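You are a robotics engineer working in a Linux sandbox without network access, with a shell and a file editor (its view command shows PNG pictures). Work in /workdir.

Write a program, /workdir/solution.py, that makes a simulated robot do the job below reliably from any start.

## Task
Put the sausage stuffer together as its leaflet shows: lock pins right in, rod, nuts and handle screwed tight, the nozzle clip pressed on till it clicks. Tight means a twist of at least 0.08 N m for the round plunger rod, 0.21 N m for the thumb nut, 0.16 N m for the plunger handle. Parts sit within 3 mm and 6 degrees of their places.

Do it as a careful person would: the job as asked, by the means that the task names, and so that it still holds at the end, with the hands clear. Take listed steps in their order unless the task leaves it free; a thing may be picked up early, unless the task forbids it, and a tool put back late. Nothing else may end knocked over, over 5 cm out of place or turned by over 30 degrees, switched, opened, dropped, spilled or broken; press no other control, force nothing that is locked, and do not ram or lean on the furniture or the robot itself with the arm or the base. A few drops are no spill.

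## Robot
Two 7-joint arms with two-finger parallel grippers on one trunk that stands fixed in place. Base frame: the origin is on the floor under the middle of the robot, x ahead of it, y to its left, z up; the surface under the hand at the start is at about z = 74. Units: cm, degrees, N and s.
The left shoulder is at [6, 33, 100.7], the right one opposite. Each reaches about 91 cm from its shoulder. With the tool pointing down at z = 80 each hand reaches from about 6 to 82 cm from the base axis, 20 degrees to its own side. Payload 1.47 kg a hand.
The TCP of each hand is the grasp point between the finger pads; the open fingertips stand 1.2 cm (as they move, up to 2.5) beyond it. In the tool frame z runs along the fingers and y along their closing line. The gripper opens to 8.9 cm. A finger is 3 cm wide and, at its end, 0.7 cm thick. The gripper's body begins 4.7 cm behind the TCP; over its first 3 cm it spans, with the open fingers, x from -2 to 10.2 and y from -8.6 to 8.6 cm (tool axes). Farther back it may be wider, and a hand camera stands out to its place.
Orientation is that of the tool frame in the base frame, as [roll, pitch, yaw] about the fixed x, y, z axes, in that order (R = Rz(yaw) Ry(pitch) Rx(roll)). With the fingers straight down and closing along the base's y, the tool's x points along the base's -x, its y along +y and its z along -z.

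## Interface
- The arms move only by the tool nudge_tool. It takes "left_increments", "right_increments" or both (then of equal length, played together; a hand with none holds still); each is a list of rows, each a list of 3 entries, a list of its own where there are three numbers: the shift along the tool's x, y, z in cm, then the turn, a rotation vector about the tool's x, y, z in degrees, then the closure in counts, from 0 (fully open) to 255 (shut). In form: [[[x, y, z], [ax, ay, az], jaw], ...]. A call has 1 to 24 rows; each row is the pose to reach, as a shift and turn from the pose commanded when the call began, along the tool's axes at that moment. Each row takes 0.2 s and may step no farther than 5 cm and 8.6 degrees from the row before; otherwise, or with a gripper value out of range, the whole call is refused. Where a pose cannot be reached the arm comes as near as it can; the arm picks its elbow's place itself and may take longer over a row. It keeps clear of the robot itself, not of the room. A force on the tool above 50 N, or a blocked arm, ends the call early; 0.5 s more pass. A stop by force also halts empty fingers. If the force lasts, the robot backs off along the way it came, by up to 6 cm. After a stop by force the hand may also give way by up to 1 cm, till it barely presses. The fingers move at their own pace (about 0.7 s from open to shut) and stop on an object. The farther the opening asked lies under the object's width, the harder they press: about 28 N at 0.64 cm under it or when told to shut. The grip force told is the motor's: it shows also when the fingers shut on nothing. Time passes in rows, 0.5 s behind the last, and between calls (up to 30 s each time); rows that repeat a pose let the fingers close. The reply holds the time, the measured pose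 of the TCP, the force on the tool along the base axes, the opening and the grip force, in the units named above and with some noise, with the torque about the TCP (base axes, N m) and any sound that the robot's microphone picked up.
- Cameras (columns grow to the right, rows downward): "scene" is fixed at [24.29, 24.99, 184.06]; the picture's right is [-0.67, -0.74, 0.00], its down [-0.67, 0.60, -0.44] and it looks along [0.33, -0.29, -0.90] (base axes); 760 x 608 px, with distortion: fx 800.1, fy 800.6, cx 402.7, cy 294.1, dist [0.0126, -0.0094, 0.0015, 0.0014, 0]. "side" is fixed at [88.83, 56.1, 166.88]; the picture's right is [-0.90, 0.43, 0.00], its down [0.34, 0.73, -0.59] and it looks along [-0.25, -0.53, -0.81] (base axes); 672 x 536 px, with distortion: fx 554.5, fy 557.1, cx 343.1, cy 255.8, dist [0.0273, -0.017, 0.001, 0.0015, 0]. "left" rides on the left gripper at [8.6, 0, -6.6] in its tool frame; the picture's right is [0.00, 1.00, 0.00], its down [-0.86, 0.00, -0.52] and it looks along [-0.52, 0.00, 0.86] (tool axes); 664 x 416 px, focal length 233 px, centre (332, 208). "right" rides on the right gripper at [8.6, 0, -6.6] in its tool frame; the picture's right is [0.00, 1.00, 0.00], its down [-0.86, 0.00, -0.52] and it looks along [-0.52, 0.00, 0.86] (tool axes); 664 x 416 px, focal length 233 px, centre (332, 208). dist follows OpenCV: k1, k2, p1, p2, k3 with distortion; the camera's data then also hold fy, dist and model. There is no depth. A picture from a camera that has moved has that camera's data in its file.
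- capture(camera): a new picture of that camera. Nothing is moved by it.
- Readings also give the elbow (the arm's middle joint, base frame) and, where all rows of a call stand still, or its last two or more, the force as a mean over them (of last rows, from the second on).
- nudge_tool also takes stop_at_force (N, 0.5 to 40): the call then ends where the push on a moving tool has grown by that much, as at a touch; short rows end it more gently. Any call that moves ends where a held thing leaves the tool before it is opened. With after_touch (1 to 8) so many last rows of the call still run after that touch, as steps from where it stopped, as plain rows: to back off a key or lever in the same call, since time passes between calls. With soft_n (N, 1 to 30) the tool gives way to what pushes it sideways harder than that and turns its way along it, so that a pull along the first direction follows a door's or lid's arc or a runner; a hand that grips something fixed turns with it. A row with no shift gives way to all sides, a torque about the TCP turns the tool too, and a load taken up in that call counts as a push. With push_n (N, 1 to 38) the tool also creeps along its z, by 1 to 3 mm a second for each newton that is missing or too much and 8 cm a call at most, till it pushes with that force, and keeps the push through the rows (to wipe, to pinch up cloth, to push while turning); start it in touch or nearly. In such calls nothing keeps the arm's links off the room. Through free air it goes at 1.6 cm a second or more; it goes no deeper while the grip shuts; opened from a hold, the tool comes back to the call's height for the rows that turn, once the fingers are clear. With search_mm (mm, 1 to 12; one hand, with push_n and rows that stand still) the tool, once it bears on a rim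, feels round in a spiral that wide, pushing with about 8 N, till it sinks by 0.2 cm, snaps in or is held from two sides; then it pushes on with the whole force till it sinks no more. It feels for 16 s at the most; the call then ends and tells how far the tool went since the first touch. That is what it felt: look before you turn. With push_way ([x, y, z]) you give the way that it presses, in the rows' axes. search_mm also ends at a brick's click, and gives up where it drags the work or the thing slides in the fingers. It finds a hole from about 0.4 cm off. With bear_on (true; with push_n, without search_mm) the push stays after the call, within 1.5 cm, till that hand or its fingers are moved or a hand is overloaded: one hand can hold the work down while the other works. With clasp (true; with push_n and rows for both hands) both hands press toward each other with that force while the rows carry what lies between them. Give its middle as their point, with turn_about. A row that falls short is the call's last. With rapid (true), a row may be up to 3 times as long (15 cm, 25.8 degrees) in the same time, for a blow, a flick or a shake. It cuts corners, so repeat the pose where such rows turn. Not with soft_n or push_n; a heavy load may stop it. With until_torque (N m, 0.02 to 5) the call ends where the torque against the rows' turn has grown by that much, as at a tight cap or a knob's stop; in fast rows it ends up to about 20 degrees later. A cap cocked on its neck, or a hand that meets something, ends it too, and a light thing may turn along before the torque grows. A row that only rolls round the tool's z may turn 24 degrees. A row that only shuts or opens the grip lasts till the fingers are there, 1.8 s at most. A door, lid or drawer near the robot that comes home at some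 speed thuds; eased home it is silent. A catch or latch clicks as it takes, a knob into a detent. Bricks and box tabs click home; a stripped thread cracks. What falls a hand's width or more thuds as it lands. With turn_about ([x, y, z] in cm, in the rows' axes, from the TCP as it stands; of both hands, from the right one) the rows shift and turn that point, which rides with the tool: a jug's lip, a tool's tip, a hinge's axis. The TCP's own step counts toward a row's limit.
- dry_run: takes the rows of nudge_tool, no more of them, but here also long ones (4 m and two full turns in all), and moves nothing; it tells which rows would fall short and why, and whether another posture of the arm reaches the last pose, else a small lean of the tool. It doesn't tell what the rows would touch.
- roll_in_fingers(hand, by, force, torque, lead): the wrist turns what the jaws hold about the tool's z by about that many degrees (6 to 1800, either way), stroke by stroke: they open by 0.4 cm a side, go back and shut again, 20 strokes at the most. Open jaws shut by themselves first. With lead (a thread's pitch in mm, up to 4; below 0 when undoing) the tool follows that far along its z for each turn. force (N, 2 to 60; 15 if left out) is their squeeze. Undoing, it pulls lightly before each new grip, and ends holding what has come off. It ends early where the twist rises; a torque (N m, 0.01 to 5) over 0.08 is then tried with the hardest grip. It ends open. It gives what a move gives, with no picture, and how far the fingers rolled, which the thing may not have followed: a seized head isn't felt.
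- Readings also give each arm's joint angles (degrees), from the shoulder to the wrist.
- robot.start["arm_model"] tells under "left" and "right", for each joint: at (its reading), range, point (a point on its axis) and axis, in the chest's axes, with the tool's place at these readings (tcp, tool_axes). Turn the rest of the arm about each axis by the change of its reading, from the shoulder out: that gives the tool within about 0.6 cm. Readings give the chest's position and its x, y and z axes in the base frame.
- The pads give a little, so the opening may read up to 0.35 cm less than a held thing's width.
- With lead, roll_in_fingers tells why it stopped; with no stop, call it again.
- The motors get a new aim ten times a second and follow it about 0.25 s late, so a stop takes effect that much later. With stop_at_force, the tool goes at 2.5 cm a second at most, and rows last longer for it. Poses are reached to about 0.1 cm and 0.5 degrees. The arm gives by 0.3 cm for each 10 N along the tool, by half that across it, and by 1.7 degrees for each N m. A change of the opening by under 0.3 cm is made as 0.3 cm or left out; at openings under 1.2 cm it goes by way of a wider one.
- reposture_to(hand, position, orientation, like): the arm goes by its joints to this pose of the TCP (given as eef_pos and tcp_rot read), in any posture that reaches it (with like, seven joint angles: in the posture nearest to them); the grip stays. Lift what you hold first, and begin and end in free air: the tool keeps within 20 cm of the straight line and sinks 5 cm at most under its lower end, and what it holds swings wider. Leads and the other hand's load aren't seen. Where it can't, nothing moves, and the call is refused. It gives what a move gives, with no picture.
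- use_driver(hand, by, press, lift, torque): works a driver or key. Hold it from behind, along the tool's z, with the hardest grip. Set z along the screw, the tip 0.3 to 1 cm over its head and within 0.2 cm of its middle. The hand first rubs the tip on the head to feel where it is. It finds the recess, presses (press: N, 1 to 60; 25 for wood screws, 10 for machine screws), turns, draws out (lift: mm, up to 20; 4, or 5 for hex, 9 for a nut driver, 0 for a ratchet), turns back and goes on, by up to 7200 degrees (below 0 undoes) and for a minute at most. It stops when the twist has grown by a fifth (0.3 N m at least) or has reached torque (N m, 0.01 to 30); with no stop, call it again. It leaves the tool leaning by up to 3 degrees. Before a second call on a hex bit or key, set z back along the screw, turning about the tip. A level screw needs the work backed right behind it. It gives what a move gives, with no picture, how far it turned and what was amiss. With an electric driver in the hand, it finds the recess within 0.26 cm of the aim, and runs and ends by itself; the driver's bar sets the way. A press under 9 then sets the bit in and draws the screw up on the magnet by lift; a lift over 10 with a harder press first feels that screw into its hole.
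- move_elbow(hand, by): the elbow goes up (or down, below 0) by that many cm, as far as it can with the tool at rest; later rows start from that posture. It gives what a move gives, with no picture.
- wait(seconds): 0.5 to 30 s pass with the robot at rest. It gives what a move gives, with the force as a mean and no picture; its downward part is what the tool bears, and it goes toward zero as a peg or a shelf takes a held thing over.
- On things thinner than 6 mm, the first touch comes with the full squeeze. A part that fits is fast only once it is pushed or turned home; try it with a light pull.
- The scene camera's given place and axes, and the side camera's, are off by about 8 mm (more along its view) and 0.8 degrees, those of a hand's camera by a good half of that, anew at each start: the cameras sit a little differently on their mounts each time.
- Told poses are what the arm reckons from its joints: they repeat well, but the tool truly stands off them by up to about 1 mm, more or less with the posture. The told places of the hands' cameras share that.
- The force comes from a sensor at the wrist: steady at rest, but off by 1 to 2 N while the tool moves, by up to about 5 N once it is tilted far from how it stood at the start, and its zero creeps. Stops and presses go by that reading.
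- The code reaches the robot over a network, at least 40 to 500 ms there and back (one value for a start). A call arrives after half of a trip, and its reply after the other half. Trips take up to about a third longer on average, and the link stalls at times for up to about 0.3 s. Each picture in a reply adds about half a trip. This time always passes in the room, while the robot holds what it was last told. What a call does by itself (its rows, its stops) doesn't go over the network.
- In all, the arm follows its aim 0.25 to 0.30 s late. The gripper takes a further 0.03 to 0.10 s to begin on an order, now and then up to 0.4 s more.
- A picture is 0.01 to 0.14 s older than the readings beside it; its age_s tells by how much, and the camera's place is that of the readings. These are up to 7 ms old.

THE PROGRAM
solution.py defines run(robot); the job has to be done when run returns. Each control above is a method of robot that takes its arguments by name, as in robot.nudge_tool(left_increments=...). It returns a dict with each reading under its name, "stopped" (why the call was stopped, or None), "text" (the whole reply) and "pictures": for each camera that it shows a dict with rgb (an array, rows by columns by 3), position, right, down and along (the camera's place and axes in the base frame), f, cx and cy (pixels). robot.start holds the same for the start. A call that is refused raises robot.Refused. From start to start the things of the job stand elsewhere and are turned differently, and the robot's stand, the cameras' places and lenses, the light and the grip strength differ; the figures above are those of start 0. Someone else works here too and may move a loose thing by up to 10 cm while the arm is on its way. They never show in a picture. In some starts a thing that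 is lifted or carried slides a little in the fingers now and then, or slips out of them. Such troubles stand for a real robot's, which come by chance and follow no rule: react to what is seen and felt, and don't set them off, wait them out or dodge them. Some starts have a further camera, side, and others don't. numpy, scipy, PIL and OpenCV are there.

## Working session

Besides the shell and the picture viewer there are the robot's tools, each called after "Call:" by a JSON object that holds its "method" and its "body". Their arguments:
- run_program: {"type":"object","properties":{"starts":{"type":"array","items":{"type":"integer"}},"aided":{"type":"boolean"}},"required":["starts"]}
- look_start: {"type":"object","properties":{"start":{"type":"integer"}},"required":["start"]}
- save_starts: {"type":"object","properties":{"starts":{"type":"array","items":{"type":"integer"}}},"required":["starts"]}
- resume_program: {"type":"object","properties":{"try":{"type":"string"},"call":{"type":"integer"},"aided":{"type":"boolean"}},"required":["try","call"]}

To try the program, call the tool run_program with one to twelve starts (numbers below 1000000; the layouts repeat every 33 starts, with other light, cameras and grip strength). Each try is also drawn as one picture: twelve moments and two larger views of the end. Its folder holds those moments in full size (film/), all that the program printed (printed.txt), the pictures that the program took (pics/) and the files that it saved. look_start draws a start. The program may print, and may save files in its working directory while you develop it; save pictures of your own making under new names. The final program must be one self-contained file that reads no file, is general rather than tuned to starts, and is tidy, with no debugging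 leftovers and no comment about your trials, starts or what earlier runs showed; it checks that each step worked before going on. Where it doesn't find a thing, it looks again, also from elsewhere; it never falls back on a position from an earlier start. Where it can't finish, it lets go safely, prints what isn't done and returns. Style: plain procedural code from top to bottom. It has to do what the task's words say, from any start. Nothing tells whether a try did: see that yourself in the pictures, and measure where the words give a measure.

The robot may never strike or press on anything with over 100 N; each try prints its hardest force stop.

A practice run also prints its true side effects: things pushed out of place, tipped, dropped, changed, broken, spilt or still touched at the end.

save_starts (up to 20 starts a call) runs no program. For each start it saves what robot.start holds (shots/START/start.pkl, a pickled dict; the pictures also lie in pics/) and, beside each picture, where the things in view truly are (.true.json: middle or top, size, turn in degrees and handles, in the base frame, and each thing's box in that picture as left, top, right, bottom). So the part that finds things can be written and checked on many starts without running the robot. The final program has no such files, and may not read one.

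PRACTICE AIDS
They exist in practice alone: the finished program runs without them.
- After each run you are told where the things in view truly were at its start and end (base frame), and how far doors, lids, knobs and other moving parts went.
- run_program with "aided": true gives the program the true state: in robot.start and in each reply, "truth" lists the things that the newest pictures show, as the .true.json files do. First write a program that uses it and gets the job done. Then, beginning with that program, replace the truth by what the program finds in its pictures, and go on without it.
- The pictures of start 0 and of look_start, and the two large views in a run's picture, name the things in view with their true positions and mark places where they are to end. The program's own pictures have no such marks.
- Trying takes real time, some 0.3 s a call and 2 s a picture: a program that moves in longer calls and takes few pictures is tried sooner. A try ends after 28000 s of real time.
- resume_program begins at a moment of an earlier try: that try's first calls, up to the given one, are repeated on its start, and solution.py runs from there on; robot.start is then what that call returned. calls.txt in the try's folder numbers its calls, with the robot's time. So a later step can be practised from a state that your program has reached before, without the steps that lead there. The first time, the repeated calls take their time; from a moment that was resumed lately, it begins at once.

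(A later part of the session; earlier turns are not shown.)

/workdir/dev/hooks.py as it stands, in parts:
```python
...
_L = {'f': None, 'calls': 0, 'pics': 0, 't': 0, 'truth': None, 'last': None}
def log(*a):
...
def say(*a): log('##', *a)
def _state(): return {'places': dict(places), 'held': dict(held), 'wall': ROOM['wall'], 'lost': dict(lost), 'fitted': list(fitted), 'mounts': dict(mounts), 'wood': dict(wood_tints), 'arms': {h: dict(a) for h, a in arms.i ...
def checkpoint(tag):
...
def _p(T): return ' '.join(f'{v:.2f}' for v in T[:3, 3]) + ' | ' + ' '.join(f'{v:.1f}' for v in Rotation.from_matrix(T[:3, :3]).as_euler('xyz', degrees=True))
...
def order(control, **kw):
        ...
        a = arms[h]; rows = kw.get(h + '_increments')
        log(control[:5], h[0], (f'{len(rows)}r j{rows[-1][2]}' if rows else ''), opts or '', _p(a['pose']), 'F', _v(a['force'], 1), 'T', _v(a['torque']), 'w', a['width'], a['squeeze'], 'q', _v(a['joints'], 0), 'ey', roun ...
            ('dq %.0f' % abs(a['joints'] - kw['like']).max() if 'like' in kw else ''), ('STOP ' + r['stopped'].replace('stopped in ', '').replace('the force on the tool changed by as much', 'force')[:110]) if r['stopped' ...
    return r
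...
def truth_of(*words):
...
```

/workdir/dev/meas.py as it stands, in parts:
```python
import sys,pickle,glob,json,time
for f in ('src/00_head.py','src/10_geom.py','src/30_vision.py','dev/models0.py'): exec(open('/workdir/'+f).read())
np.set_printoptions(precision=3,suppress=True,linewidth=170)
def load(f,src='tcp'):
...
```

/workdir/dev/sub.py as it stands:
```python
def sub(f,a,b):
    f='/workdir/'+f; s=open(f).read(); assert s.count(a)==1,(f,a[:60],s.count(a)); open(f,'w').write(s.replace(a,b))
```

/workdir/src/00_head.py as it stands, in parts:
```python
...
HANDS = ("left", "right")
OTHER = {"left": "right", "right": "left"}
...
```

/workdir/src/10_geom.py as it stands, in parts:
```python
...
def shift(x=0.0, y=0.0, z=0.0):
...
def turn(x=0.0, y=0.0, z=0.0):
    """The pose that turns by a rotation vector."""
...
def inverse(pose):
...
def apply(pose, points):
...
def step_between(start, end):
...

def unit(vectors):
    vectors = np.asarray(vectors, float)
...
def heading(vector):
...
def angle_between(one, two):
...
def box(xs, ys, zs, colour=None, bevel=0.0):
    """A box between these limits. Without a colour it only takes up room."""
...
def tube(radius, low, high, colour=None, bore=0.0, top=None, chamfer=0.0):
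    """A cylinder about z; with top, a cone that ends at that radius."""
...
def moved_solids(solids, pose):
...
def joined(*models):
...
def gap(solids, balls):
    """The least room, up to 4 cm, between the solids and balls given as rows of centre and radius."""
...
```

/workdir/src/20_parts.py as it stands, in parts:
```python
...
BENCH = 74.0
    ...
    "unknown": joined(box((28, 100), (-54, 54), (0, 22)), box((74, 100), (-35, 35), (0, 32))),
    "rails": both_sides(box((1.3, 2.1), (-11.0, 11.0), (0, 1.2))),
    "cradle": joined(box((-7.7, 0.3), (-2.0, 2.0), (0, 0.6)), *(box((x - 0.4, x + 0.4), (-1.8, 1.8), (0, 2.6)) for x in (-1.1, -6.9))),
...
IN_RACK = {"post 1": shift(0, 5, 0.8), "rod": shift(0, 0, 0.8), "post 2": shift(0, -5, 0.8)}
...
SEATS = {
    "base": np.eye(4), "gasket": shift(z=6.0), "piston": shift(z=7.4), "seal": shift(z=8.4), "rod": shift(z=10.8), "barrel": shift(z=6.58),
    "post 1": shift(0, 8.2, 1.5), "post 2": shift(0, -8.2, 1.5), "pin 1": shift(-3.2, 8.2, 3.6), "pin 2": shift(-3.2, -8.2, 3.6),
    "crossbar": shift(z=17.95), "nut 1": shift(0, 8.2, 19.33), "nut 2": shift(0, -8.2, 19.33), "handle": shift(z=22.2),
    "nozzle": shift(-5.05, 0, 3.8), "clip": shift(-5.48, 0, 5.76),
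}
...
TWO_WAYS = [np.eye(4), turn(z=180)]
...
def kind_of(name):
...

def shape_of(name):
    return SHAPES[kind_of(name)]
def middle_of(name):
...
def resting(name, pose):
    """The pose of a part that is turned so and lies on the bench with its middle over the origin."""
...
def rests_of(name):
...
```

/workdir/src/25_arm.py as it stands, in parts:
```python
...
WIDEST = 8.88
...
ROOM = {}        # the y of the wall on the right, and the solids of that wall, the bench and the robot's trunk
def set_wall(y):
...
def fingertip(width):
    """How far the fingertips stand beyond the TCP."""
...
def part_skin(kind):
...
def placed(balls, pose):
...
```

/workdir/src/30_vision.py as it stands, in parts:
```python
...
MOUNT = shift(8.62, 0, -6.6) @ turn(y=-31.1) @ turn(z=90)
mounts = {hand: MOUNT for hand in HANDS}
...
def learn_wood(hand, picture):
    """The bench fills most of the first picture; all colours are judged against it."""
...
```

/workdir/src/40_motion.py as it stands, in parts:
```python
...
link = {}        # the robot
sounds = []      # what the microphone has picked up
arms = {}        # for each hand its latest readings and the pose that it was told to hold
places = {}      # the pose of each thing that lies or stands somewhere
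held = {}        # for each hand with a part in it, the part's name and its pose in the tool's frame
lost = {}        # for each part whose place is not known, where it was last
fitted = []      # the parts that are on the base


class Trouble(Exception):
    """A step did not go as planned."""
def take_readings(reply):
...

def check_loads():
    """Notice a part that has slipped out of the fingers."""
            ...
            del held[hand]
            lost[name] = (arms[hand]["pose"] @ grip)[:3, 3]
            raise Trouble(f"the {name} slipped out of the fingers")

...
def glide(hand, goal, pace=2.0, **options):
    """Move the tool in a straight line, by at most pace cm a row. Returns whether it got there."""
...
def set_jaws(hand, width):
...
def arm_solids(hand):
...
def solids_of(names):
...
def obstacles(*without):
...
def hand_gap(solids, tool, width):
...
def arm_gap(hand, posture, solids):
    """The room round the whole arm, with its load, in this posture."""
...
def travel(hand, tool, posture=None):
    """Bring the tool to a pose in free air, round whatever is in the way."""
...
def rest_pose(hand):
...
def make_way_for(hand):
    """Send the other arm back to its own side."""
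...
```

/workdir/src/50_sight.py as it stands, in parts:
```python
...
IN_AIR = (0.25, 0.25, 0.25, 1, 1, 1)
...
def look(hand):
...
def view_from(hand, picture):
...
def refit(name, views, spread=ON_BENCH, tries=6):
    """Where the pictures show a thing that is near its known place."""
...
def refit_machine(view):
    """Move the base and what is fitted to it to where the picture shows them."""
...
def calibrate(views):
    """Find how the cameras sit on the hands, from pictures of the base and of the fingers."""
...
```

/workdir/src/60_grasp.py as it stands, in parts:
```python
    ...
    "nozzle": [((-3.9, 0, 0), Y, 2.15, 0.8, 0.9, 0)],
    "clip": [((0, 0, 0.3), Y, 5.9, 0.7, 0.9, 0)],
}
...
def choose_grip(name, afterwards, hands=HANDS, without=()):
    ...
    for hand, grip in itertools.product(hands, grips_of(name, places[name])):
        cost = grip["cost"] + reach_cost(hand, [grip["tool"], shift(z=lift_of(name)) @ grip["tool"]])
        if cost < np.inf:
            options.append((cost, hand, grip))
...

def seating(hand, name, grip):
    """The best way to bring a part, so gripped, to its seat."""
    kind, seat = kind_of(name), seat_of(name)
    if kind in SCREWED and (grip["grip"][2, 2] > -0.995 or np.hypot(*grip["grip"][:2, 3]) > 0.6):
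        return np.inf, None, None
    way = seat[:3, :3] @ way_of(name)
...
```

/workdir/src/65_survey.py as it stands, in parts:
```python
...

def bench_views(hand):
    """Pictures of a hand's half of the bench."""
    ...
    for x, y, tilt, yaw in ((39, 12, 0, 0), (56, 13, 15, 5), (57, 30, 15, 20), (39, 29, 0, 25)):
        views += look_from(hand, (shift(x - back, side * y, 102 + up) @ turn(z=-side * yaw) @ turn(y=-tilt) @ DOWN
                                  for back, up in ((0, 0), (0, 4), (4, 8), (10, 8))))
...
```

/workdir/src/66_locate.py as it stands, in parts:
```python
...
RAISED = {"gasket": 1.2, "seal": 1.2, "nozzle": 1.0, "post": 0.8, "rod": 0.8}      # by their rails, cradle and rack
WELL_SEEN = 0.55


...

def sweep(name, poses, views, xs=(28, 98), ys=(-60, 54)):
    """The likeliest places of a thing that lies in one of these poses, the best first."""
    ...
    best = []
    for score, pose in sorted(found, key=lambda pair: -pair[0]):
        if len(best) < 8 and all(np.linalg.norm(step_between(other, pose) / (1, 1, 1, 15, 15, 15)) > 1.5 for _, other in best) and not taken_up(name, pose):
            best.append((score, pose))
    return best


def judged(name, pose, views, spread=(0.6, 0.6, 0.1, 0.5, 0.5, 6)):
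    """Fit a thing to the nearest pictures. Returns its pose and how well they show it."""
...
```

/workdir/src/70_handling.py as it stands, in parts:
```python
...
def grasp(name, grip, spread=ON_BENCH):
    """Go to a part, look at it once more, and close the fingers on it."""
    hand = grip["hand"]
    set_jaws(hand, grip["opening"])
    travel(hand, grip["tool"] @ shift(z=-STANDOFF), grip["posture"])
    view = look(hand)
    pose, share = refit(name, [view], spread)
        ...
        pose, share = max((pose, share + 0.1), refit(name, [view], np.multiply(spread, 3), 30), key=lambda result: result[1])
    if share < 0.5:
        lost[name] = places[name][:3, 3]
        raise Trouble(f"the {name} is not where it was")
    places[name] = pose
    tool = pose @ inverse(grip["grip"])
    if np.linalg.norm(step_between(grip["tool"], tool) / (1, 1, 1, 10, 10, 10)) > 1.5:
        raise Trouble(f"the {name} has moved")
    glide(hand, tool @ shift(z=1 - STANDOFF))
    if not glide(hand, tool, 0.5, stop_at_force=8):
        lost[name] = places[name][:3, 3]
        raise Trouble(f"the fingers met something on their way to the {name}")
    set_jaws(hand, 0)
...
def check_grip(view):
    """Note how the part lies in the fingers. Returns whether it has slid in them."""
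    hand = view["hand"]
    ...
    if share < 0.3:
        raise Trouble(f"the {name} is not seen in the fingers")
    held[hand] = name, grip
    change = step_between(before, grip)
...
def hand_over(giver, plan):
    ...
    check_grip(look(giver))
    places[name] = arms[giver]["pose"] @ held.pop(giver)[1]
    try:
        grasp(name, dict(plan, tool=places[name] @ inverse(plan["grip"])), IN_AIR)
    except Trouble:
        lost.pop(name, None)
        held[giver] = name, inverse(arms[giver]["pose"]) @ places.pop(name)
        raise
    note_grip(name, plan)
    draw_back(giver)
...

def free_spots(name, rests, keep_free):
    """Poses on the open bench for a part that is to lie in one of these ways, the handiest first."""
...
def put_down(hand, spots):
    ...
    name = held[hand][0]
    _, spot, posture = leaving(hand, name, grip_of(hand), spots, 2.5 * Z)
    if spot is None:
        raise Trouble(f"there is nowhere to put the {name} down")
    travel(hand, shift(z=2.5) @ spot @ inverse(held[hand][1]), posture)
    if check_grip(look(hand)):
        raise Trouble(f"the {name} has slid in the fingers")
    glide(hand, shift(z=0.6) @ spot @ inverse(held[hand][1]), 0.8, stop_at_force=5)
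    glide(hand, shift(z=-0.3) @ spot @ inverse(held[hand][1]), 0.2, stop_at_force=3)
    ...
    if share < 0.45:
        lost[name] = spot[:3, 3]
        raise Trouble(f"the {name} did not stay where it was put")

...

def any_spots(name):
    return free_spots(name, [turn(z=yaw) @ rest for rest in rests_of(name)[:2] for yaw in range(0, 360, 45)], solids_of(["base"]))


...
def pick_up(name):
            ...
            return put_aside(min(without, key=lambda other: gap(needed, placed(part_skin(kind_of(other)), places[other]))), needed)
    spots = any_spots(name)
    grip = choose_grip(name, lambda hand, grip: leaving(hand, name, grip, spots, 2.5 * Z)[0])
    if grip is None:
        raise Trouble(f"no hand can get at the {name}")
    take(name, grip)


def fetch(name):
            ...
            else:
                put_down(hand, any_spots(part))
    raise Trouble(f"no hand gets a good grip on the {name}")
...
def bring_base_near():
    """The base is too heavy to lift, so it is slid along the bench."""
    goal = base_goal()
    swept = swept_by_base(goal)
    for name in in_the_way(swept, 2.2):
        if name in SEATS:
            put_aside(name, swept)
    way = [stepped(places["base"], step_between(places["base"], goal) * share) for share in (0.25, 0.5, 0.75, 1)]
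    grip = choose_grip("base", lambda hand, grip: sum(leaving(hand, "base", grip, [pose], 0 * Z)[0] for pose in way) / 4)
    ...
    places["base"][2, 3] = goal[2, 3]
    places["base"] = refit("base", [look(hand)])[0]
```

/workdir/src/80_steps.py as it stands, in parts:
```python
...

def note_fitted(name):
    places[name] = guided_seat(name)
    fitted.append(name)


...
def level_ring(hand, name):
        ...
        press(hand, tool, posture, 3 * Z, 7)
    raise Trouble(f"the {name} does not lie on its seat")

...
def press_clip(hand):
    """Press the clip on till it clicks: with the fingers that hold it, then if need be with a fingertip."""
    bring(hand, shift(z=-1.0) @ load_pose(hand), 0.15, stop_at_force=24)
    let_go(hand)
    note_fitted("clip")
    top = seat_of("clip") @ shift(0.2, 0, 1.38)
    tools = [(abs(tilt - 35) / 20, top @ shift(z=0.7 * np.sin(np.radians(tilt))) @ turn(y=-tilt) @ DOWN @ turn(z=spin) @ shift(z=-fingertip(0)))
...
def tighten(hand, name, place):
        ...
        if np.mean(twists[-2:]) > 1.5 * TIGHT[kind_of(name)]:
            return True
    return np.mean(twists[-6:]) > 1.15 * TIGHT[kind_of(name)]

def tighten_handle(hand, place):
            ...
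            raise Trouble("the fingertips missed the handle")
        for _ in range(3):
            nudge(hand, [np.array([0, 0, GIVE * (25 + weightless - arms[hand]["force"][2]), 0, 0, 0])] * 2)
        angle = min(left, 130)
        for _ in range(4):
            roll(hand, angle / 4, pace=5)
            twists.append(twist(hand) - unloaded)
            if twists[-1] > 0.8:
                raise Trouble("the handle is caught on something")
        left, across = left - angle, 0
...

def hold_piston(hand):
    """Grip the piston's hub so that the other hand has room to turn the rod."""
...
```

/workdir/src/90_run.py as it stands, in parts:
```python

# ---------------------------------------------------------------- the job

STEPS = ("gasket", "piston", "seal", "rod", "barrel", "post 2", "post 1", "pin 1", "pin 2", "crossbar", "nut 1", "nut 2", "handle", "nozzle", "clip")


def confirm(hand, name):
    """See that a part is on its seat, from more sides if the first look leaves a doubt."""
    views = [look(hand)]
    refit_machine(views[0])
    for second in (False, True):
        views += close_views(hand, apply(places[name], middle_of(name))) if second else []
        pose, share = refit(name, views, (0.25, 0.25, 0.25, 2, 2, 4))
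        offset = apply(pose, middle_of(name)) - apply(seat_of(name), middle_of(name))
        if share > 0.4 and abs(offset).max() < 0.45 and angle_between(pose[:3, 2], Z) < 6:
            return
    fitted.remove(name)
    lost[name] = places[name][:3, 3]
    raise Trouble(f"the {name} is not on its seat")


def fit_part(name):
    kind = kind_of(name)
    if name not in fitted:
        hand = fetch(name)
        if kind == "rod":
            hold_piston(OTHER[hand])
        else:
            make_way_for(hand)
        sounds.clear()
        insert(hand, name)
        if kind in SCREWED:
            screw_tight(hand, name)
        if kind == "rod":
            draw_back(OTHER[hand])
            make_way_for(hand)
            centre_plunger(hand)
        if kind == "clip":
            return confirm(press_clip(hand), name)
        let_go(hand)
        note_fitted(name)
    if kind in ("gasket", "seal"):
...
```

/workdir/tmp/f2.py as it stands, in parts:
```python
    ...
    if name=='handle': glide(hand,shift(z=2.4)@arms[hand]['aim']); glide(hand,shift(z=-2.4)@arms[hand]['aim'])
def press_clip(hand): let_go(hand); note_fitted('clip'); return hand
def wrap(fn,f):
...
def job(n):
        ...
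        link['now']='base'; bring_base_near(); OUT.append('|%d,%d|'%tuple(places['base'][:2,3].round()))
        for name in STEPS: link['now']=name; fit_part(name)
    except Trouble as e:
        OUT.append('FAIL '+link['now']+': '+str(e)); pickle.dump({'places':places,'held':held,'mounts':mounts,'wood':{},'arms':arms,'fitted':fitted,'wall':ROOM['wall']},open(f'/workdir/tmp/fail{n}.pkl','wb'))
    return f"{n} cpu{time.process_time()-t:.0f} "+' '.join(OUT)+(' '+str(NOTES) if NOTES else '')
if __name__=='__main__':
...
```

```bash
cd /workdir && cat tmp/f2.out && python3 - <<'E'
exec(open('/workdir/dev/sub.py').read())
f='src/66_locate.py'
sub(f,'''def sweep(name, poses, views, xs=(28, 98), ys=(-60, 54)):''','''def sweep(name, poses, views, xs=(24, 98), ys=(-60, 54)):''')
sub(f,'''        if len(best) < 8 and all(np.linalg.norm(step_between(other, pose) / (1, 1, 1, 15, 15, 15)) > 1.5 for _, other in best) and not taken_up(name, pose):
            best.append((score, pose))
    return best''','''        if len(best) < 8 and all(apart(other, pose) > 1.5 for other in best) and not taken_up(name, pose):
            best.append(pose)
    return best''')
sub(f,'''    for score, pose in sorted(found''','''    for _, pose in sorted(found''')
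sub(f,'''def judged(name, pose, views, spread=(0.6, 0.6, 0.1, 0.5, 0.5, 6)):''','''def judged(name, pose, views, spread=LYING):''')
sub(f,'''WELL_SEEN = 0.55
''','''LYING, LEANING = (0.6, 0.6, 0.1, 0.5, 0.5, 6), (0.6, 0.6, 0.5, 8, 8, 6)
WELL_SEEN = 0.55
LARGEST_FIRST = ("base", "post 1", "post 2", "rod", "barrel", "piston", "nozzle", "gasket", "seal", "crossbar", "handle", "clip",
                 "pin 1", "pin 2", "nut 1", "nut 2")
''')
open(f,'a').write('''

def best_judged(name, poses, views, spread=LYING):
    return max((judged(name, pose, views, spread) for pose in poses), key=lambda result: result[1], default=(None, 0.0))


def find(name, views):
    """Search for a part: lying as it does in the kit, then in any other way, then on its seat or on top of something."""
    rests, kind = rests_of(name), kind_of(name)
    usual = [shift(z=RAISED[kind]) @ resting(name, np.eye(4))] if kind in RAISED else rests[:1]
    pose, share = best_judged(name, sweep(name, turned(name, usual), views), views)
    for more, spread in ((rests[kind not in RAISED:], LYING), ([shift(z=1.4) @ rest for rest in rests], LEANING)):
        if share < 0.72 and more:
            poses = sweep(name, turned(name, more), views) + ([seat_of(name), shift(z=0.8) @ seat_of(name)] if "base" in places else [])
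            other, better = best_judged(name, poses, views, spread)
            pose, share = (other, better) if better > share + 0.04 * (spread == LEANING) else (pose, share)
    if share > WELL_SEEN:
        places[name] = pose
        del lost[name]
        places.update({part: seat_of(part) for part in fitted if name == "base"})


def take_stock(views):
    """Check each loose part against the pictures, and search for those that are not where they were."""
    for name in loose_parts():
        pose, share = judged(name, places[name], views)
        if share > WELL_SEEN:
            places[name] = pose
        elif 0 < share < 0.4:
            note_lost(name, places[name])
    for name in LARGEST_FIRST:
        if name in lost:
            find(name, views)


def find_lost():
    """Look over the whole bench and then closely where a part was last, and again from elsewhere, till all are found."""
    for offset in ((0, 0), (5, -7), (-4, 7)):
        places.update({"missing " + name: shift(*point[:2], BENCH + 1.5 + 2 * middle_of(name)[2]) for name, point in lost.items()})
        views = bench_views("left", offset) + bench_views("right", offset)
        for point in lost.values() if any(offset) else ():
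            views += close_views("left", np.r_[point[:2], BENCH + 2]) + close_views("right", np.r_[point[:2], BENCH + 2])
        for name in lost:
            del places["missing " + name]
        take_stock(views)
        if not lost:
            return
    raise Trouble("the " + " and the ".join(lost) + " cannot be found")


def find_base(views):
    """The base is the first thing to be found, as it tells how the cameras sit on the hands."""
    for pose in sweep("base", turned("base", rests_of("base")), views)[:3]:
        places["base"] = pose
        mounts.update({hand: MOUNT for hand in HANDS})
        calibrate(views)
        pose, share = best_judged("base", [places["base"] @ twin for twin in TWO_WAYS], views)
        if share > WELL_SEEN:
            places["base"] = pose
            return True
    places.clear()
    return False


def find_fixtures(views):
    """The leaflets, and the rack with what stands in it."""
    for name in ("leaflet 1", "leaflet 2"):
        poses = [resting(name, turn(z=yaw)) for yaw in range(-18, 19, 3)]
        pose, share = best_judged(name, sweep(name, poses, views, (68, 98), (-40, 84)), views)
        places.update({name: pose} if share > 0.45 else {})
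    pose, share = best_judged("full_rack", sweep("full_rack", turned("full_rack", rests_of("full_rack")), views), views)
    if share > 0.45:
        places.update({name: pose @ stand for name, stand in IN_RACK.items()}, rack=pose)


def survey():
    """Find everything on the bench."""
    views = []
    for offset in ((0, 0), (5, -7), (-4, 7)):
        places.clear()
        places["unknown"] = shift(z=BENCH)
        views += bench_views("left", offset) + bench_views("right", offset)
        del places["unknown"]
        if find_base(views):
            break
    else:
        raise Trouble("the base cannot be found")
    find_fixtures(views)
    lost.update({name: np.array(MEETING_PLACE) for name in SEATS if name not in places})
    take_stock(views)
    if lost:
        find_lost()
    gasket, seal = places["gasket"][:3, 3], places["seal"][:3, 3]
    places["rails"] = shift(*(0.53 * gasket + 0.47 * seal)[:2], BENCH) @ turn(z=heading(gasket - seal) - 90)
    places["cradle"] = shift(*places["nozzle"][:2, 3], BENCH) @ turn(z=heading(places["nozzle"][:3, 0]))
    for hand in ("right", "left"):
        views += close_views(hand, apply(places["base"], (-1, 0, 4)))
    calibrate(views)
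    for kind in ("post", "pin", "nut"):
        places[kind + " 2"], places[kind + " 1"] = sorted((places[kind + " 1"], places[kind + " 2"]), key=lambda pose: pose[1, 3])
''')
sub('src/10_geom.py','''def unit(vectors):''','''def apart(one, two):
    """How far two poses differ; twelve degrees count as one centimetre."""
    return np.linalg.norm(step_between(one, two) / (1, 1, 1, 12, 12, 12))


def unit(vectors):''')
sub('src/20_parts.py','''    "rails":''','''    "missing": tube(14, -30, 0),
    "rails":''')
sub('src/20_parts.py','''def shape_of(name):''','''def shape_of(name):''')
f='src/65_survey.py'
sub(f,'''def bench_views(hand):''','''def bench_views(hand, offset):''')
sub(f,'''(shift(x - back, side * y, 102 + up)''','''(shift(x - back + offset[0], side * (y + offset[1]), 102 + up)''')
f='src/40_motion.py'
sub(f,'''fitted = []      # the parts that are on the base
''','''fitted = []      # the parts that are on the base
tried = []       # the grips that have been tried in this step, so that another one is preferred next
''')
sub(f,'''def check_loads():''','''def note_lost(name, pose):
    lost[name] = apply(pose, middle_of(name))
    places.pop(name, None)


def check_loads():''')
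sub(f,'''            lost[name] = (arms[hand]["pose"] @ grip)[:3, 3]
''','''            note_lost(name, arms[hand]["pose"] @ grip)
''')
f='src/60_grasp.py'
sub(f,'''        cost = grip["cost"] + reach_cost(hand, [grip["tool"], shift(z=lift_of(name)) @ grip["tool"]])
''','''        again = sum((name, hand) == earlier[:2] and angle_between(grip["tool"][:3, 2] + grip["tool"][:3, 0], earlier[2]) < 20 for earlier in tried)
        grip = dict(grip, cost=grip["cost"] + 1.2 * max(again - 1, 0))
        cost = grip["cost"] + reach_cost(hand, [grip["tool"], shift(z=lift_of(name)) @ grip["tool"]])
''')
sub(f,'''    "clip": [((0, 0, 0.3), Y, 5.9, 0.7, 0.9, 0)],''','''    "clip": [((0, 0, 0.3), Y, 5.9, 0.7, 0.9, 0), ((0, 0, 0.7), Z, 1.38, 0.5, 0.6, 3), ((0, 0, 0.7), X, 1.38, 0.7, 0.6, 3)],''')
sub(f,'''def seating(hand, name, grip):
    """The best way to bring a part, so gripped, to its seat."""
    kind, seat = kind_of(name), seat_of(name)
    if kind in SCREWED and (grip["grip"][2, 2] > -0.995 or np.hypot(*grip["grip"][:2, 3]) > 0.6):
        return np.inf, None, None''','''def on_axis(grip):
    """Whether the wrist can screw a part that is so gripped."""
    return grip["grip"][2, 2] < -0.995 and np.hypot(*grip["grip"][:2, 3]) < 0.6


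def seating(hand, name, grip):
    """The best way to bring a part, so gripped, to its seat."""
    kind, seat = kind_of(name), seat_of(name)
    if (kind in SCREWED and not on_axis(grip)) or (kind == "clip" and grip["width"] < 5):
        return np.inf, None, None''')
f='src/70_handling.py'
sub(f,'''    hand = grip["hand"]
    set_jaws(hand, grip["opening"])
    travel(''','''    hand = grip["hand"]
    tried.append((name, hand, grip["tool"][:3, 2] + grip["tool"][:3, 0]))
    set_jaws(hand, grip["opening"])
    travel(''')
sub(f,'''    if share < 0.5:
        lost[name] = places[name][:3, 3]
''','''    if share < 0.5:
        note_lost(name, places[name])
''')
sub(f,'''    if np.linalg.norm(step_between(grip["tool"], tool) / (1, 1, 1, 10, 10, 10)) > 1.5:''','''    if apart(grip["tool"], tool) > 1.5:''')
sub(f,'''stop_at_force=8):
        lost[name] = places[name][:3, 3]
''','''stop_at_force=8):
''')
sub(f,'''        set_jaws(hand, grip["opening"])
        lost[name] = places[name][:3, 3]
''','''        set_jaws(hand, grip["opening"])
''')
sub(f,'''    """Note how the part lies in the fingers. Returns whether it has slid in them."""''','''    """Note how the part lies in the fingers. Returns whether it has slid in them or cannot be made out."""''')
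sub(f,'''        raise Trouble(f"the {name} is not seen in the fingers")
''','''        return True
''')
sub(f,'''    places[name] = arms[giver]["pose"] @ held.pop(giver)[1]
    try:
        grasp(name, dict(plan, tool=places[name] @ inverse(plan["grip"])), IN_AIR)
    except Trouble:
        lost.pop(name, None)
        held[giver] = name, inverse(arms[giver]["pose"]) @ places.pop(name)
        raise
''','''    load = held.pop(giver)
    places[name] = arms[giver]["pose"] @ load[1]
    try:
        grasp(name, dict(plan, tool=places[name] @ inverse(plan["grip"])), IN_AIR)
    except Trouble:
        lost.pop(name, None)
        places.pop(name, None)
        held[giver] = load
        raise
''')
sub(f,'''    _, spot, posture = leaving(hand, name, grip_of(hand), spots, 2.5 * Z)
    if spot is None:
        raise Trouble(f"there is nowhere to put the {name} down")
    travel(hand, shift(z=2.5) @ spot @ inverse(held[hand][1]), posture)
    if check_grip(look(hand)):
        raise Trouble(f"the {name} has slid in the fingers")
''','''    for _ in range(3):
        _, spot, posture = leaving(hand, name, grip_of(hand), spots, 2.5 * Z)
        if spot is None:
            raise Trouble(f"there is nowhere to put the {name} down")
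        travel(hand, shift(z=2.5) @ spot @ inverse(held[hand][1]), posture)
        if not check_grip(look(hand)):
            break
''')
sub(f,'''        lost[name] = spot[:3, 3]
''','''        note_lost(name, spot)
''')
sub(f,'''def any_spots(name):
    return free_spots(name, [turn(z=yaw) @ rest for rest in rests_of(name)[:2] for yaw in range(0, 360, 45)], solids_of(["base"]))
''','''def handy_spots(name):
    """Lists of free spots for a part, one for each way in which it can lie, the handiest first."""
    for rest in rests_of(name):
        yield free_spots(name, [turn(z=yaw) @ rest for yaw in range(0, 360, 45)], work_room(places["base"]))


def set_down(hand):
    name = held[hand][0]
    put_down(hand, next((spots for spots in handy_spots(name) if leaving(hand, name, grip_of(hand), spots, 2.5 * Z)[1] is not None), []))
''')
sub(f,'''    spots = any_spots(name)
    grip = choose_grip(name, lambda hand, grip: leaving(hand, name, grip, spots, 2.5 * Z)[0])
    if grip is None:
        raise Trouble(f"no hand can get at the {name}")
    take(name, grip)
''','''    for spots in handy_spots(name):
        grip = choose_grip(name, lambda hand, grip: leaving(hand, name, grip, spots, 2.5 * Z)[0])
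        if grip:
            return take(name, grip)
    raise Trouble(f"no hand can get at the {name}")
''')
sub(f,'''                put_down(hand, any_spots(part))''','''                set_down(hand)''')
sub(f,'''def free_spots(name, rests, keep_free):''','''def work_room(base):
    """The room that the hands need round the base and under the nozzle."""
    return moved_solids(joined(box((-7.5, 7.5), (-12.5, 12.5), (0, 6)), box((-16, 0), (-4, 4), (0, 6)))["solids"], base)


def free_spots(name, rests, keep_free):''')
sub(f,'''    for name in in_the_way(swept, 2.2):
        if name in SEATS:
            put_aside(name, swept)
''','''    for name in loose_parts():
        if name in in_the_way(work_room(goal) if name == "clip" else swept[:0], 2.2) + in_the_way(swept, 2.2):
            put_aside(name, np.vstack([swept, work_room(goal)]))
''')
sub(f,'''    goal = base_goal()
    swept''','''    goal = base_goal()
    if apart(places["base"], goal) < 1.5:
        return
    swept''')
sub(f,'''    places["base"] = refit("base", [look(hand)])[0]''','''    places["base"], share = refit("base", [look(hand)])
    if share < 0.5:
        note_lost("base", places["base"])
        raise Trouble("the base is not where it was slid to")''')
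f='src/80_steps.py'
sub(f,'''def note_fitted(name):
    places[name] = guided_seat(name)
    fitted.append(name)
''','''def entered(name, pose):
    """Whether a part that lies so is on its seat or well on its way in."""
    kind, offset = kind_of(name), inverse(seat_of(name)) @ pose
    short = -offset[:3, 3] @ way_of(name)
    aside = np.linalg.norm(offset[:3, 3] + short * way_of(name))
    upright = angle_between(offset[:3, :3] @ way_of(name), way_of(name)) < (15 if kind in SHORT else 6)
    return upright and aside < 0.7 and -0.6 < short < ENTERED.get(kind, 0.4) + SHORT.get(kind, 0)


def note_fitted(name):
    places[name] = guided_seat(name)
    fitted.extend({name} - set(fitted))
''')
sub(f,'''    raise Trouble(f"the {name} does not lie on its seat")''','''    fitted.remove(name)
    note_lost(name, places[name])
    raise Trouble(f"the {name} does not lie on its seat")''')
sub(f,'''    """Press the clip on till it clicks: with the fingers that hold it, then if need be with a fingertip."""
    bring(hand, shift(z=-1.0) @ load_pose(hand), 0.15, stop_at_force=24)
    let_go(hand)
    note_fitted("clip")
''','''    """If the clip has not clicked under the fingers that held it, press it on with a fingertip."""
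''')
sub(f,'''def hold_piston(hand):''','''def take_hold(name, hands):
    """Grip a screwed part again where it stands, and return the hand that does."""
    def room(hand, grip):
        return crowding(arm_solids(OTHER[hand]), [grip["tool"], grip["tool"] @ shift(z=-STANDOFF)], WIDEST) if on_axis(grip) else np.inf

    grip = choose_grip(name, room, hands)
    if grip is None:
        raise Trouble(f"no hand can turn the {name}")
    grasp(name, grip, IN_AIR)
    note_grip(name, grip)
    return grip["hand"]


def hold_piston(hand):''')
open('src/90_run.py','w').write('''

# ---------------------------------------------------------------- the job

STEPS = ("gasket", "piston", "seal", "rod", "barrel", "post 2", "post 1", "pin 1", "pin 2", "crossbar", "nut 1", "nut 2", "handle", "nozzle", "clip")


def confirm(hand, name):
    """See that a part is on its seat, from more sides if the first look leaves a doubt."""
    views = [look(hand)]
    refit_machine(views[0])
    for second in (False, True):
        views += close_views(hand, apply(places[name], middle_of(name))) if second else []
        pose, share = refit(name, views, (0.25, 0.25, 0.25, 2, 2, 4))
        offset = apply(pose, middle_of(name)) - apply(seat_of(name), middle_of(name))
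        if share > 0.4 and abs(offset).max() < 0.45 and angle_between(pose[:3, 2], Z) < 6:
            return
    fitted.remove(name)
    note_lost(name, places[name])
    raise Trouble(f"the {name} is not on its seat")


def bring_to_seat(name):
    """Get a part on to its seat, and return the hand that holds it there or looks at it."""
    hand = "left" if SEATS[name][1, 3] >= 0 else "right"
    there = name in places and entered(name, places[name])
    hand = hand if there else fetch(name)
    if name == "rod" and name not in fitted:
        hold_piston(OTHER[hand])
    else:
        make_way_for(hand)
    if not there:
        sounds.clear()
        insert(hand, name)
    elif kind_of(name) in SCREWED and name not in fitted:
        take_hold(name, [hand])
    else:
        set_jaws(hand, WIDEST)
        close_views(hand, apply(places[name], middle_of(name)))
    return hand


def fit_part(name):
    kind, hand = kind_of(name), bring_to_seat(name)
    if hand in held:
        if kind in SCREWED:
            screw_tight(hand, name)
        if kind == "rod":
            draw_back(OTHER[hand])
            make_way_for(hand)
            centre_plunger(hand)
        if kind == "clip":
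            bring(hand, shift(z=-1.0) @ load_pose(hand), 0.15, stop_at_force=24)
        let_go(hand)
    note_fitted(name)
    if kind in ("gasket", "seal"):
        level_ring(hand, name)
    elif kind == "pin":
        push_pin_home(name)
    else:
        confirm(press_clip(hand) if kind == "clip" else hand, name)


def get_clear(hand):
    """Take a hand, and what it holds, back from whatever it is close to."""
    tool = arms[hand]["pose"]
    if hand in held:
        name = held[hand][0]
        way, offset = places.get("base", tool)[:3, :3] @ way_of(name), load_pose(hand)[:3, 3] - (places.get("base", tool) @ SEATS[name])[:3, 3]
        if name == "base" or (kind_of(name) in SCREWED and "base" in places and entered(name, load_pose(hand))):
            let_go(hand)
        elif np.linalg.norm(np.cross(offset, way)) < 2:
            glide(hand, shift(*-way * max(0, TRAVELS[kind_of(name)] + 2 + offset @ way)) @ tool, 0.5, stop_at_force=15)
        elif arm_gap(hand, arms[hand]["joints"], obstacles()) < 1.5:
            glide(hand, shift(z=2) @ tool, 0.5, stop_at_force=8)
    elif lost or hand_gap(np.vstack([obstacles(), arm_solids(OTHER[hand])]), tool, arms[hand]["width"]) < 1.5:
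        if apart(tool, rest_pose(hand)) > 2:
            draw_back(hand, 1.2 * (arms[hand]["jaw"] == 255))


def recover(start_afresh):
    """Get the hands clear, and know again where each part is."""
    for hand in sorted(HANDS, key=lambda hand: hand in held):
        get_clear(hand)
    for hand in list(held) if lost or start_afresh else ():
        set_down(hand)
    if lost or start_afresh:
        find_lost()


def keep_trying(step, *arguments):
    """Do a step; after each trouble put things in order and try it again. Returns whether it was done."""
    tried.clear()
    for attempt in range(8):
        try:
            if attempt and step is not survey:
                recover(attempt % 2 == 0)
            step(*arguments)
            return True
        except (Trouble, link["robot"].Refused) as trouble:
            print(f"Trouble: {trouble}.")
            if "cannot be found" in str(trouble):
                break
    return False


def finish():
    """Leave nothing in the hands and take them well clear."""
    for hand in HANDS:
        with contextlib.suppress(Trouble, link["robot"].Refused):
            get_clear(hand)
    for hand in sorted(HANDS, key=lambda hand: -arms[hand]["pose"][0, 3]):
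        with contextlib.suppress(Trouble, link["robot"].Refused):
            if hand in held:
                set_down(hand)
            travel(hand, rest_pose(hand))


def run(robot):
    link["robot"] = robot
    take_readings(robot.start)
    for hand in HANDS:
        learn_wood(hand, robot.start["pictures"][hand])
    find_wall(view_from("right", robot.start["pictures"]["right"]))
    left = list(STEPS)
    if keep_trying(survey) and keep_trying(bring_base_near):
        while left and keep_trying(fit_part, left[0]):
            left.pop(0)
    finish()
    print("Not done: " + ", ".join(left) + "." if left else "The sausage stuffer is put together.")
''')
E
cat >> dev/hooks.py <<'E'
_find = find
def find(name, views):
    t = _time.process_time(); _find(name, views); log('find', name, _p(places[name]) if name in places else 'NOT FOUND', f'cpu {_time.process_time() - t:.0f}')
_best_judged = best_judged
def best_judged(name, *a, **k):
    pose, share = _best_judged(name, *a, **k); log('judged', name, None if pose is None else _p(pose), f'{share:.2f}'); return pose, share
_keep_trying = keep_trying
def keep_trying(step, *a):
    tag = a[0] if a else step.__name__
    checkpoint(tag); return _keep_trying(step, *a)
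_recover = recover
def recover(*a): log('RECOVER', a, 'held', [v[0] for v in held.values()], 'lost', list(lost)); _recover(*a)
_print = print
def print(*a): log('PRINT', *a); _print(f"[{_L['calls']}]", *a)
_note_lost = note_lost
def note_lost(name, pose): log('LOST', name, _p(pose), truth_of(kind_of(name))); _note_lost(name, pose)
E
sed -i "s/'wall': ROOM\['wall'\]/'wall': ROOM.get('wall', -49)/; s/'ey', round(min(99, wall_room(h, a\['joints'\])\[0\]))/'ey', round(min(99, wall_room(h, a['joints'])[0]))/" dev/hooks.py; grep -n "ROOM" src/50_sight.py src/40_motion.py | head; cat tmp/f2.out
```

```text
3 cpu54 pin1:l0 v pin2:l0 v nut2:r0 v |59,0| gasket:r4 piston:r0 seal:r4 rod:l1 barrel:r5 post2:l1 post1:l1 pin1:l9 pin2:r9 crossb:r0 nut1:l1 nut2:r1 handle:l0 nozzle:l2 clip:l4 FAIL clip: the left arm has no clear way
5 cpu45 pin1:l0 v pin2:l0 v nut2:l0 v |57,7| gasket:r4 piston:r0 seal:r5 rod:l1 barrel:r5 post2:l1 post1:l1 pin1:l10 pin2:l12 crossb:r1 nut1:l3 nut2:l1 handle:l3 >2 nozzle:l3 clip:l4
6 cpu53 pin2:l0 v nut2:r0 v barrel:r0 v |61,0| gasket:r4 piston:r0 seal:r4 rod:l1 barrel:r5 post2:l2 post1:l1 pin1:l4 pin2:r6 crossb:r0 nut1:l1 nut2:r1 handle:l2 >1 nozzle:l2 clip:l7
src/40_motion.py:100:    return np.vstack([ROOM["solids"], solids_of(name for name in places if name not in without)])
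3 cpu54 pin1:l0 v pin2:l0 v nut2:r0 v |59,0| gasket:r4 piston:r0 seal:r4 rod:l1 barrel:r5 post2:l1 post1:l1 pin1:l9 pin2:r9 crossb:r0 nut1:l1 nut2:r1 handle:l0 nozzle:l2 clip:l4 FAIL clip: the left arm has no clear way
5 cpu45 pin1:l0 v pin2:l0 v nut2:l0 v |57,7| gasket:r4 piston:r0 seal:r5 rod:l1 barrel:r5 post2:l1 post1:l1 pin1:l10 pin2:l12 crossb:r1 nut1:l3 nut2:l1 handle:l3 >2 nozzle:l3 clip:l4
6 cpu53 pin2:l0 v nut2:r0 v barrel:r0 v |61,0| gasket:r4 piston:r0 seal:r4 rod:l1 barrel:r5 post2:l2 post1:l1 pin1:l4 pin2:r6 crossb:r0 nut1:l1 nut2:r1 handle:l2 >1 nozzle:l2 clip:l7
```

```bash
cd /workdir && python3 - <<'E'
exec(open('/workdir/dev/sub.py').read())
sub('src/40_motion.py','''    places.pop(name, None)
''','''    if name != "base":
        places.pop(name, None)
''')
sub('src/90_run.py','''        way, offset = places.get("base", tool)[:3, :3] @ way_of(name), load_pose(hand)[:3, 3] - (places.get("base", tool) @ SEATS[name])[:3, 3]
        if name == "base" or (kind_of(name) in SCREWED and "base" in places and entered(name, load_pose(hand))):
            let_go(hand)
        elif np.linalg.norm(np.cross(offset, way)) < 2:
''','''        if name == "base" or (kind_of(name) in SCREWED and entered(name, load_pose(hand))):
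            return let_go(hand)
        way, offset = places["base"][:3, :3] @ way_of(name), load_pose(hand)[:3, 3] - seat_of(name)[:3, 3]
        if np.linalg.norm(np.cross(offset, way)) < 2:
''')
sub('src/66_locate.py''',''' + ([seat_of(name), shift(z=0.8) @ seat_of(name)] if "base" in places else [])''',''' + [seat_of(name), shift(z=0.8) @ seat_of(name)]''')
sub('tmp/f2.py','''def press_clip(hand): let_go(hand); note_fitted('clip'); return hand''','''def press_clip(hand): return hand
def close_views(*a): return []''')
sub('tmp/f2.py','''for name in STEPS: link['now']=name; fit_part(name)''','''for name in STEPS:
            link['now']=name; tried.clear()
            if name=='pin 1': pickle.dump({'places':places,'held':held,'mounts':mounts,'wood':{},'arms':arms,'fitted':fitted,'wall':ROOM['wall']},open(f'/workdir/tmp/pins{n}.pkl','wb'))
            fit_part(name)''')
E
sleep 330; cat tmp/f2.out
```

```text
3 cpu54 pin1:l0 v pin2:l0 v nut2:r0 v |59,0| gasket:r4 piston:r0 seal:r4 rod:l1 barrel:r5 post2:l1 post1:l1 pin1:l9 pin2:r9 crossb:r0 nut1:l1 nut2:r1 handle:l0 nozzle:l2 clip:l4 FAIL clip: the left arm has no clear way
5 cpu45 pin1:l0 v pin2:l0 v nut2:l0 v |57,7| gasket:r4 piston:r0 seal:r5 rod:l1 barrel:r5 post2:l1 post1:l1 pin1:l10 pin2:l12 crossb:r1 nut1:l3 nut2:l1 handle:l3 >2 nozzle:l3 clip:l4
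6 cpu53 pin2:l0 v nut2:r0 v barrel:r0 v |61,0| gasket:r4 piston:r0 seal:r4 rod:l1 barrel:r5 post2:l2 post1:l1 pin1:l4 pin2:r6 crossb:r0 nut1:l1 nut2:r1 handle:l2 >1 nozzle:l2 clip:l7
12 cpu85 pin2:l0 v nut1:r0 v |57,4| gasket:r4 piston:r0 seal:r5 rod:l1 barrel:r5 post2:l1 post1:l1 pin1:l4 pin2:l9 crossb:r0 nut1:l1 nut2:r1 handle:l2 >1 nozzle:l2 clip:l0 v clip:l0 v clip:l0 v clip:l0 v clip:l0 v FAIL clip: no hand gets a good grip on the clip
16 cpu60 handle:l0 v pin1:l1 v pin2:l0 v nut2:r0 v gasket:r2 v |56,10| gasket:r2 piston:r2 seal:r5 rod:l2 barrel:r5 post2:l1 post1:l1 pin1:l6 pin2:r5 crossb:r1 nut1:l1 nut2:r1 handle:r2 >1 nozzle:l2 clip:l4
20 cpu70 clip:l0 v pin1:l0 v pin2:r0 v nut1:r0 v |56,6| gasket:r4 piston:r1 seal:r4 rod:l9 >0 barrel:r5 post2:l2 post1:l2 pin1:l10 pin2:r4 crossb:r0 nut1:l1 nut2:r1 handle:l4 >4 nozzle:l2 clip:l4
21 cpu59 pin1:l0 v pin2:l0 v |56,8| gasket:r4 piston:r0 seal:r5 rod:l1 barrel:r6 post2:l1 post1:l1 pin1:l11 pin2:r10 crossb:r1 nut1:l1 nut2:r1 handle:l0 nozzle:l2 clip:l8
22 cpu57 pin1:l0 v pin2:l0 v nut1:l0 v nut2:r0 v |56,7| gasket:r4 piston:r0 seal:r5 rod:l1 barrel:r5 post2:l1 post1:l1 pin1:l5 pin2:l10 crossb:r0 nut1:l1 nut2:r1 handle:l2 >1 nozzle:l3 clip:l4
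25 cpu61 clip:l0 v pin2:l0 v nut1:l0 v nut2:r0 v |56,6| gasket:r4 piston:r0 seal:r5 rod:l1 barrel:r5 post2:l1 post1:l1 pin1:l7 pin2:l10 crossb:r0 nut1:l1 nut2:r1 handle:l2 >1 nozzle:l2 clip:l6
27 cpu88 pin1:l0 v pin2:l0 v crossb:r3 v |56,5| gasket:r4 piston:r5 seal:r5 rod:l1 barrel:r5 post2:l1 post1:l1 pin1:l10 pin2:r9 crossb:r1 nut1:l3 nut2:r1 handle:l2 >1 nozzle:l3 clip:l0 v clip:l0 v clip:l0 v clip:l0 v clip:l0 v FAIL clip: no hand gets a good grip on the clip
28 cpu69 pin1:l0 v pin2:l1 v nut2:r0 v |56,8| gasket:r4 piston:r1 seal:r5 rod:l1 barrel:r5 post2:l1 post1:l1 pin1:l11 pin2:r10 crossb:r1 nut1:l1 nut2:r1 handle:l3 >2 nozzle:l2 clip:l6
14 cpu64 pin1:l0 v pin2:l0 v nut2:r0 v |56,7| gasket:r4 piston:r0 seal:r5 rod:l9 >0 barrel:r6 post2:l2 post1:l3 pin1:l4 pin2:r5 crossb:r0 nut1:l2 nut2:r1 handle:l2 >1 nozzle:l2 clip:l4
1 cpu36 pin2:l0 v nut2:l0 v gasket:l2 v |59,2| gasket:l2 piston:r0 seal:r5 rod:l1 barrel:r5 post2:l1 post1:l1 pin1:l6 pin2:r5 FAIL pin 2: the right arm cannot reach where it should go
4 cpu59 pin1:l0 v pin2:l0 v nut2:r0 v |60,-3| gasket:r4 piston:r0 seal:r4 rod:l2 barrel:r5 post2:l2 post1:l1 pin1:l4 pin2:l9 crossb:r0 nut1:l1 nut2:r0 v nut2:r1 handle:l2 >1 nozzle:l2 clip:r3
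19 cpu59 pin1:l0 v pin2:l0 v |56,7| gasket:r4 piston:r0 seal:r5 rod:l1 barrel:r5 post2:l1 post1:l1 pin1:l5 pin2:l10 crossb:r0 nut1:l3 nut2:r1 handle:l2 >1 nozzle:l2 clip:l3 v clip:l4
```

```bash
cd /workdir && cat > tmp/f6.py <<'E'
exec(open('/workdir/dev/lib.py').read())
import warnings; warnings.filterwarnings('ignore')
set_wall(-49.1); places['base']=shift(57,5,BENCH)
for n in ('gasket','piston','seal','rod','barrel','post 1','post 2'): places[n]=seat_of(n); fitted.append(n)
name=sys.argv[1]
for yaw in eval(sys.argv[2]):
  print('yaw',yaw)
  for x in (38,42,46,50,56):
    row=[]
    for y in (-25,-15,-5,5,15,25,35):
        places[name]=shift(x,y)@turn(z=yaw)@rests_of(name)[0]
        if gap(solids_of(['base']),placed(part_skin(kind_of(name)),places[name]))<2: row.append('    -    '); continue
        g=choose_grip(name,lambda h,g:seating(h,name,g)[0])
        row.append('   inf   ' if g is None else f"{g['hand'][0]}{g['total']:4.1f}/{np.degrees(np.arccos(-g['tool'][2,2])):2.0f} ")
    print(x,*row,flush=True)
E
(OMP_NUM_THREADS=1 python3 tmp/f6.py "pin 2" "(0,-30,30)" > tmp/o1 &  OMP_NUM_THREADS=1 python3 tmp/f6.py "clip" "(0,180,90)" > tmp/o2; wait); cat tmp/o1 tmp/o2; tail -n 1 tmp/f2.out
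```

```text
yaw 0
38 r 6.7/15  r 4.2/15  r 3.6/15  r 3.7/15  r 4.0/15  r 4.2/15  l12.9/30 
42 r 6.5/15  r 4.0/15  r 3.7/15  r 3.7/15  r 3.9/15  r 5.1/15  l14.5/30 
46 r 5.1/15  r 3.7/15      -         -         -     r 4.6/15  l11.0/30 
50 r 5.0/15  r 3.6/15      -         -         -     r 4.9/15  l10.0/30 
56 r 4.8/15  r 3.6/15      -         -         -     l 5.9/60  l 6.4/60 
yaw -30
38 r 5.1/ 0  r 3.7/15  r 3.6/15  r 3.7/15  r 3.9/15  r 4.4/15  l 7.2/60 
42 r 4.1/15  r 3.5/15  r 3.6/15  r 3.8/15  r 3.8/15  r 3.9/15  l 6.7/60 
46 r 3.8/15  r 3.5/15  r 3.7/15  r 4.3/15  r 4.1/15  r 5.6/15  l 6.1/60 
50 r 3.7/15  r 3.5/15      -         -         -     l 6.3/60  l 5.8/60 
56 r 3.6/15  r 3.5/15      -         -         -     l 5.4/60  l 5.7/60 
yaw 30
38 r 6.0/ 0  r 6.5/15  r 4.2/15  r 4.2/15  r 4.1/15  r 5.0/15  r 9.7/15 
42 r 4.9/15  r 7.1/15  r 5.1/15  r 3.9/15  r 4.0/15  r 4.6/15  r 6.0/15 
46 r 4.2/15  r 6.4/15  r 5.0/15  r 3.8/15  r 4.0/15  r 4.2/15  r 6.2/60 
50 r 4.5/15  r 4.7/15      -         -         -     r 4.1/15  l 5.8/60 
56 r 3.7/15  r 4.0/15      -         -         -     r 3.9/15  l 5.6/60 
yaw 0
38 r 3.1/30  r 3.1/30  r 4.3/15     inf    l 4.2/15  l 3.8/30  l 3.8/30 
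42 r 3.1/30  r 3.1/30     inf       inf       inf    l 3.8/30  l 3.8/30 
46 r 3.1/30  r 3.1/30     inf       inf       inf    l 3.8/30  l 3.8/30 
50 r 3.1/30  r 3.1/30      -         -         -     l 3.8/30  l 3.8/30 
56 r 3.1/30  r 3.1/30      -         -         -     l 3.8/30  l 3.8/30 
yaw 180
38 l 6.7/15  r 5.2/15  l 4.7/15  r 4.6/30  r 4.6/30  l 6.1/15  l 7.2/15 
42 r 5.5/30  r 4.2/30  r 4.4/15  r 3.9/30  l 4.3/15  l 4.9/15  l 8.2/15 
46 r 4.6/30  r 4.4/15  r 3.8/30  r 4.1/30  l 4.3/15  l 4.7/15  l 6.5/30 
50 r 3.8/30  r 4.0/30      -         -         -     r 4.3/30  l 5.1/45 
56 r 3.6/30  r 3.8/30      -         -         -     l 3.7/45  l 3.7/45 
yaw 90
38 r 3.3/30  r 3.3/30  r 4.0/30  r 4.3/30  l 4.2/45  l 4.2/45  l 4.1/45 
42 r 3.3/30  r 3.3/30  r 3.7/30  r 4.4/30  l 4.1/45  l 3.9/45  l 3.9/45 
46 r 3.2/30  r 3.2/30      -         -         -     l 3.8/45  l 3.8/45 
50 r 3.2/30  r 4.3/15      -         -         -     l 3.8/45  l 3.7/45 
56 r 3.2/30     inf        -         -         -     l 3.7/45  l 3.7/45 
24 cpu60 pin1:l0 v pin2:r0 v |61,0| gasket:r4 piston:r0 seal:r4 rod:l1 barrel:r5 post2:l2 post1:l1 pin1:l9 pin2:r10 crossb:r0 nut1:l1 nut2:r1 handle:l2 >1 nozzle:l2 clip:l0 v clip:l9
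```

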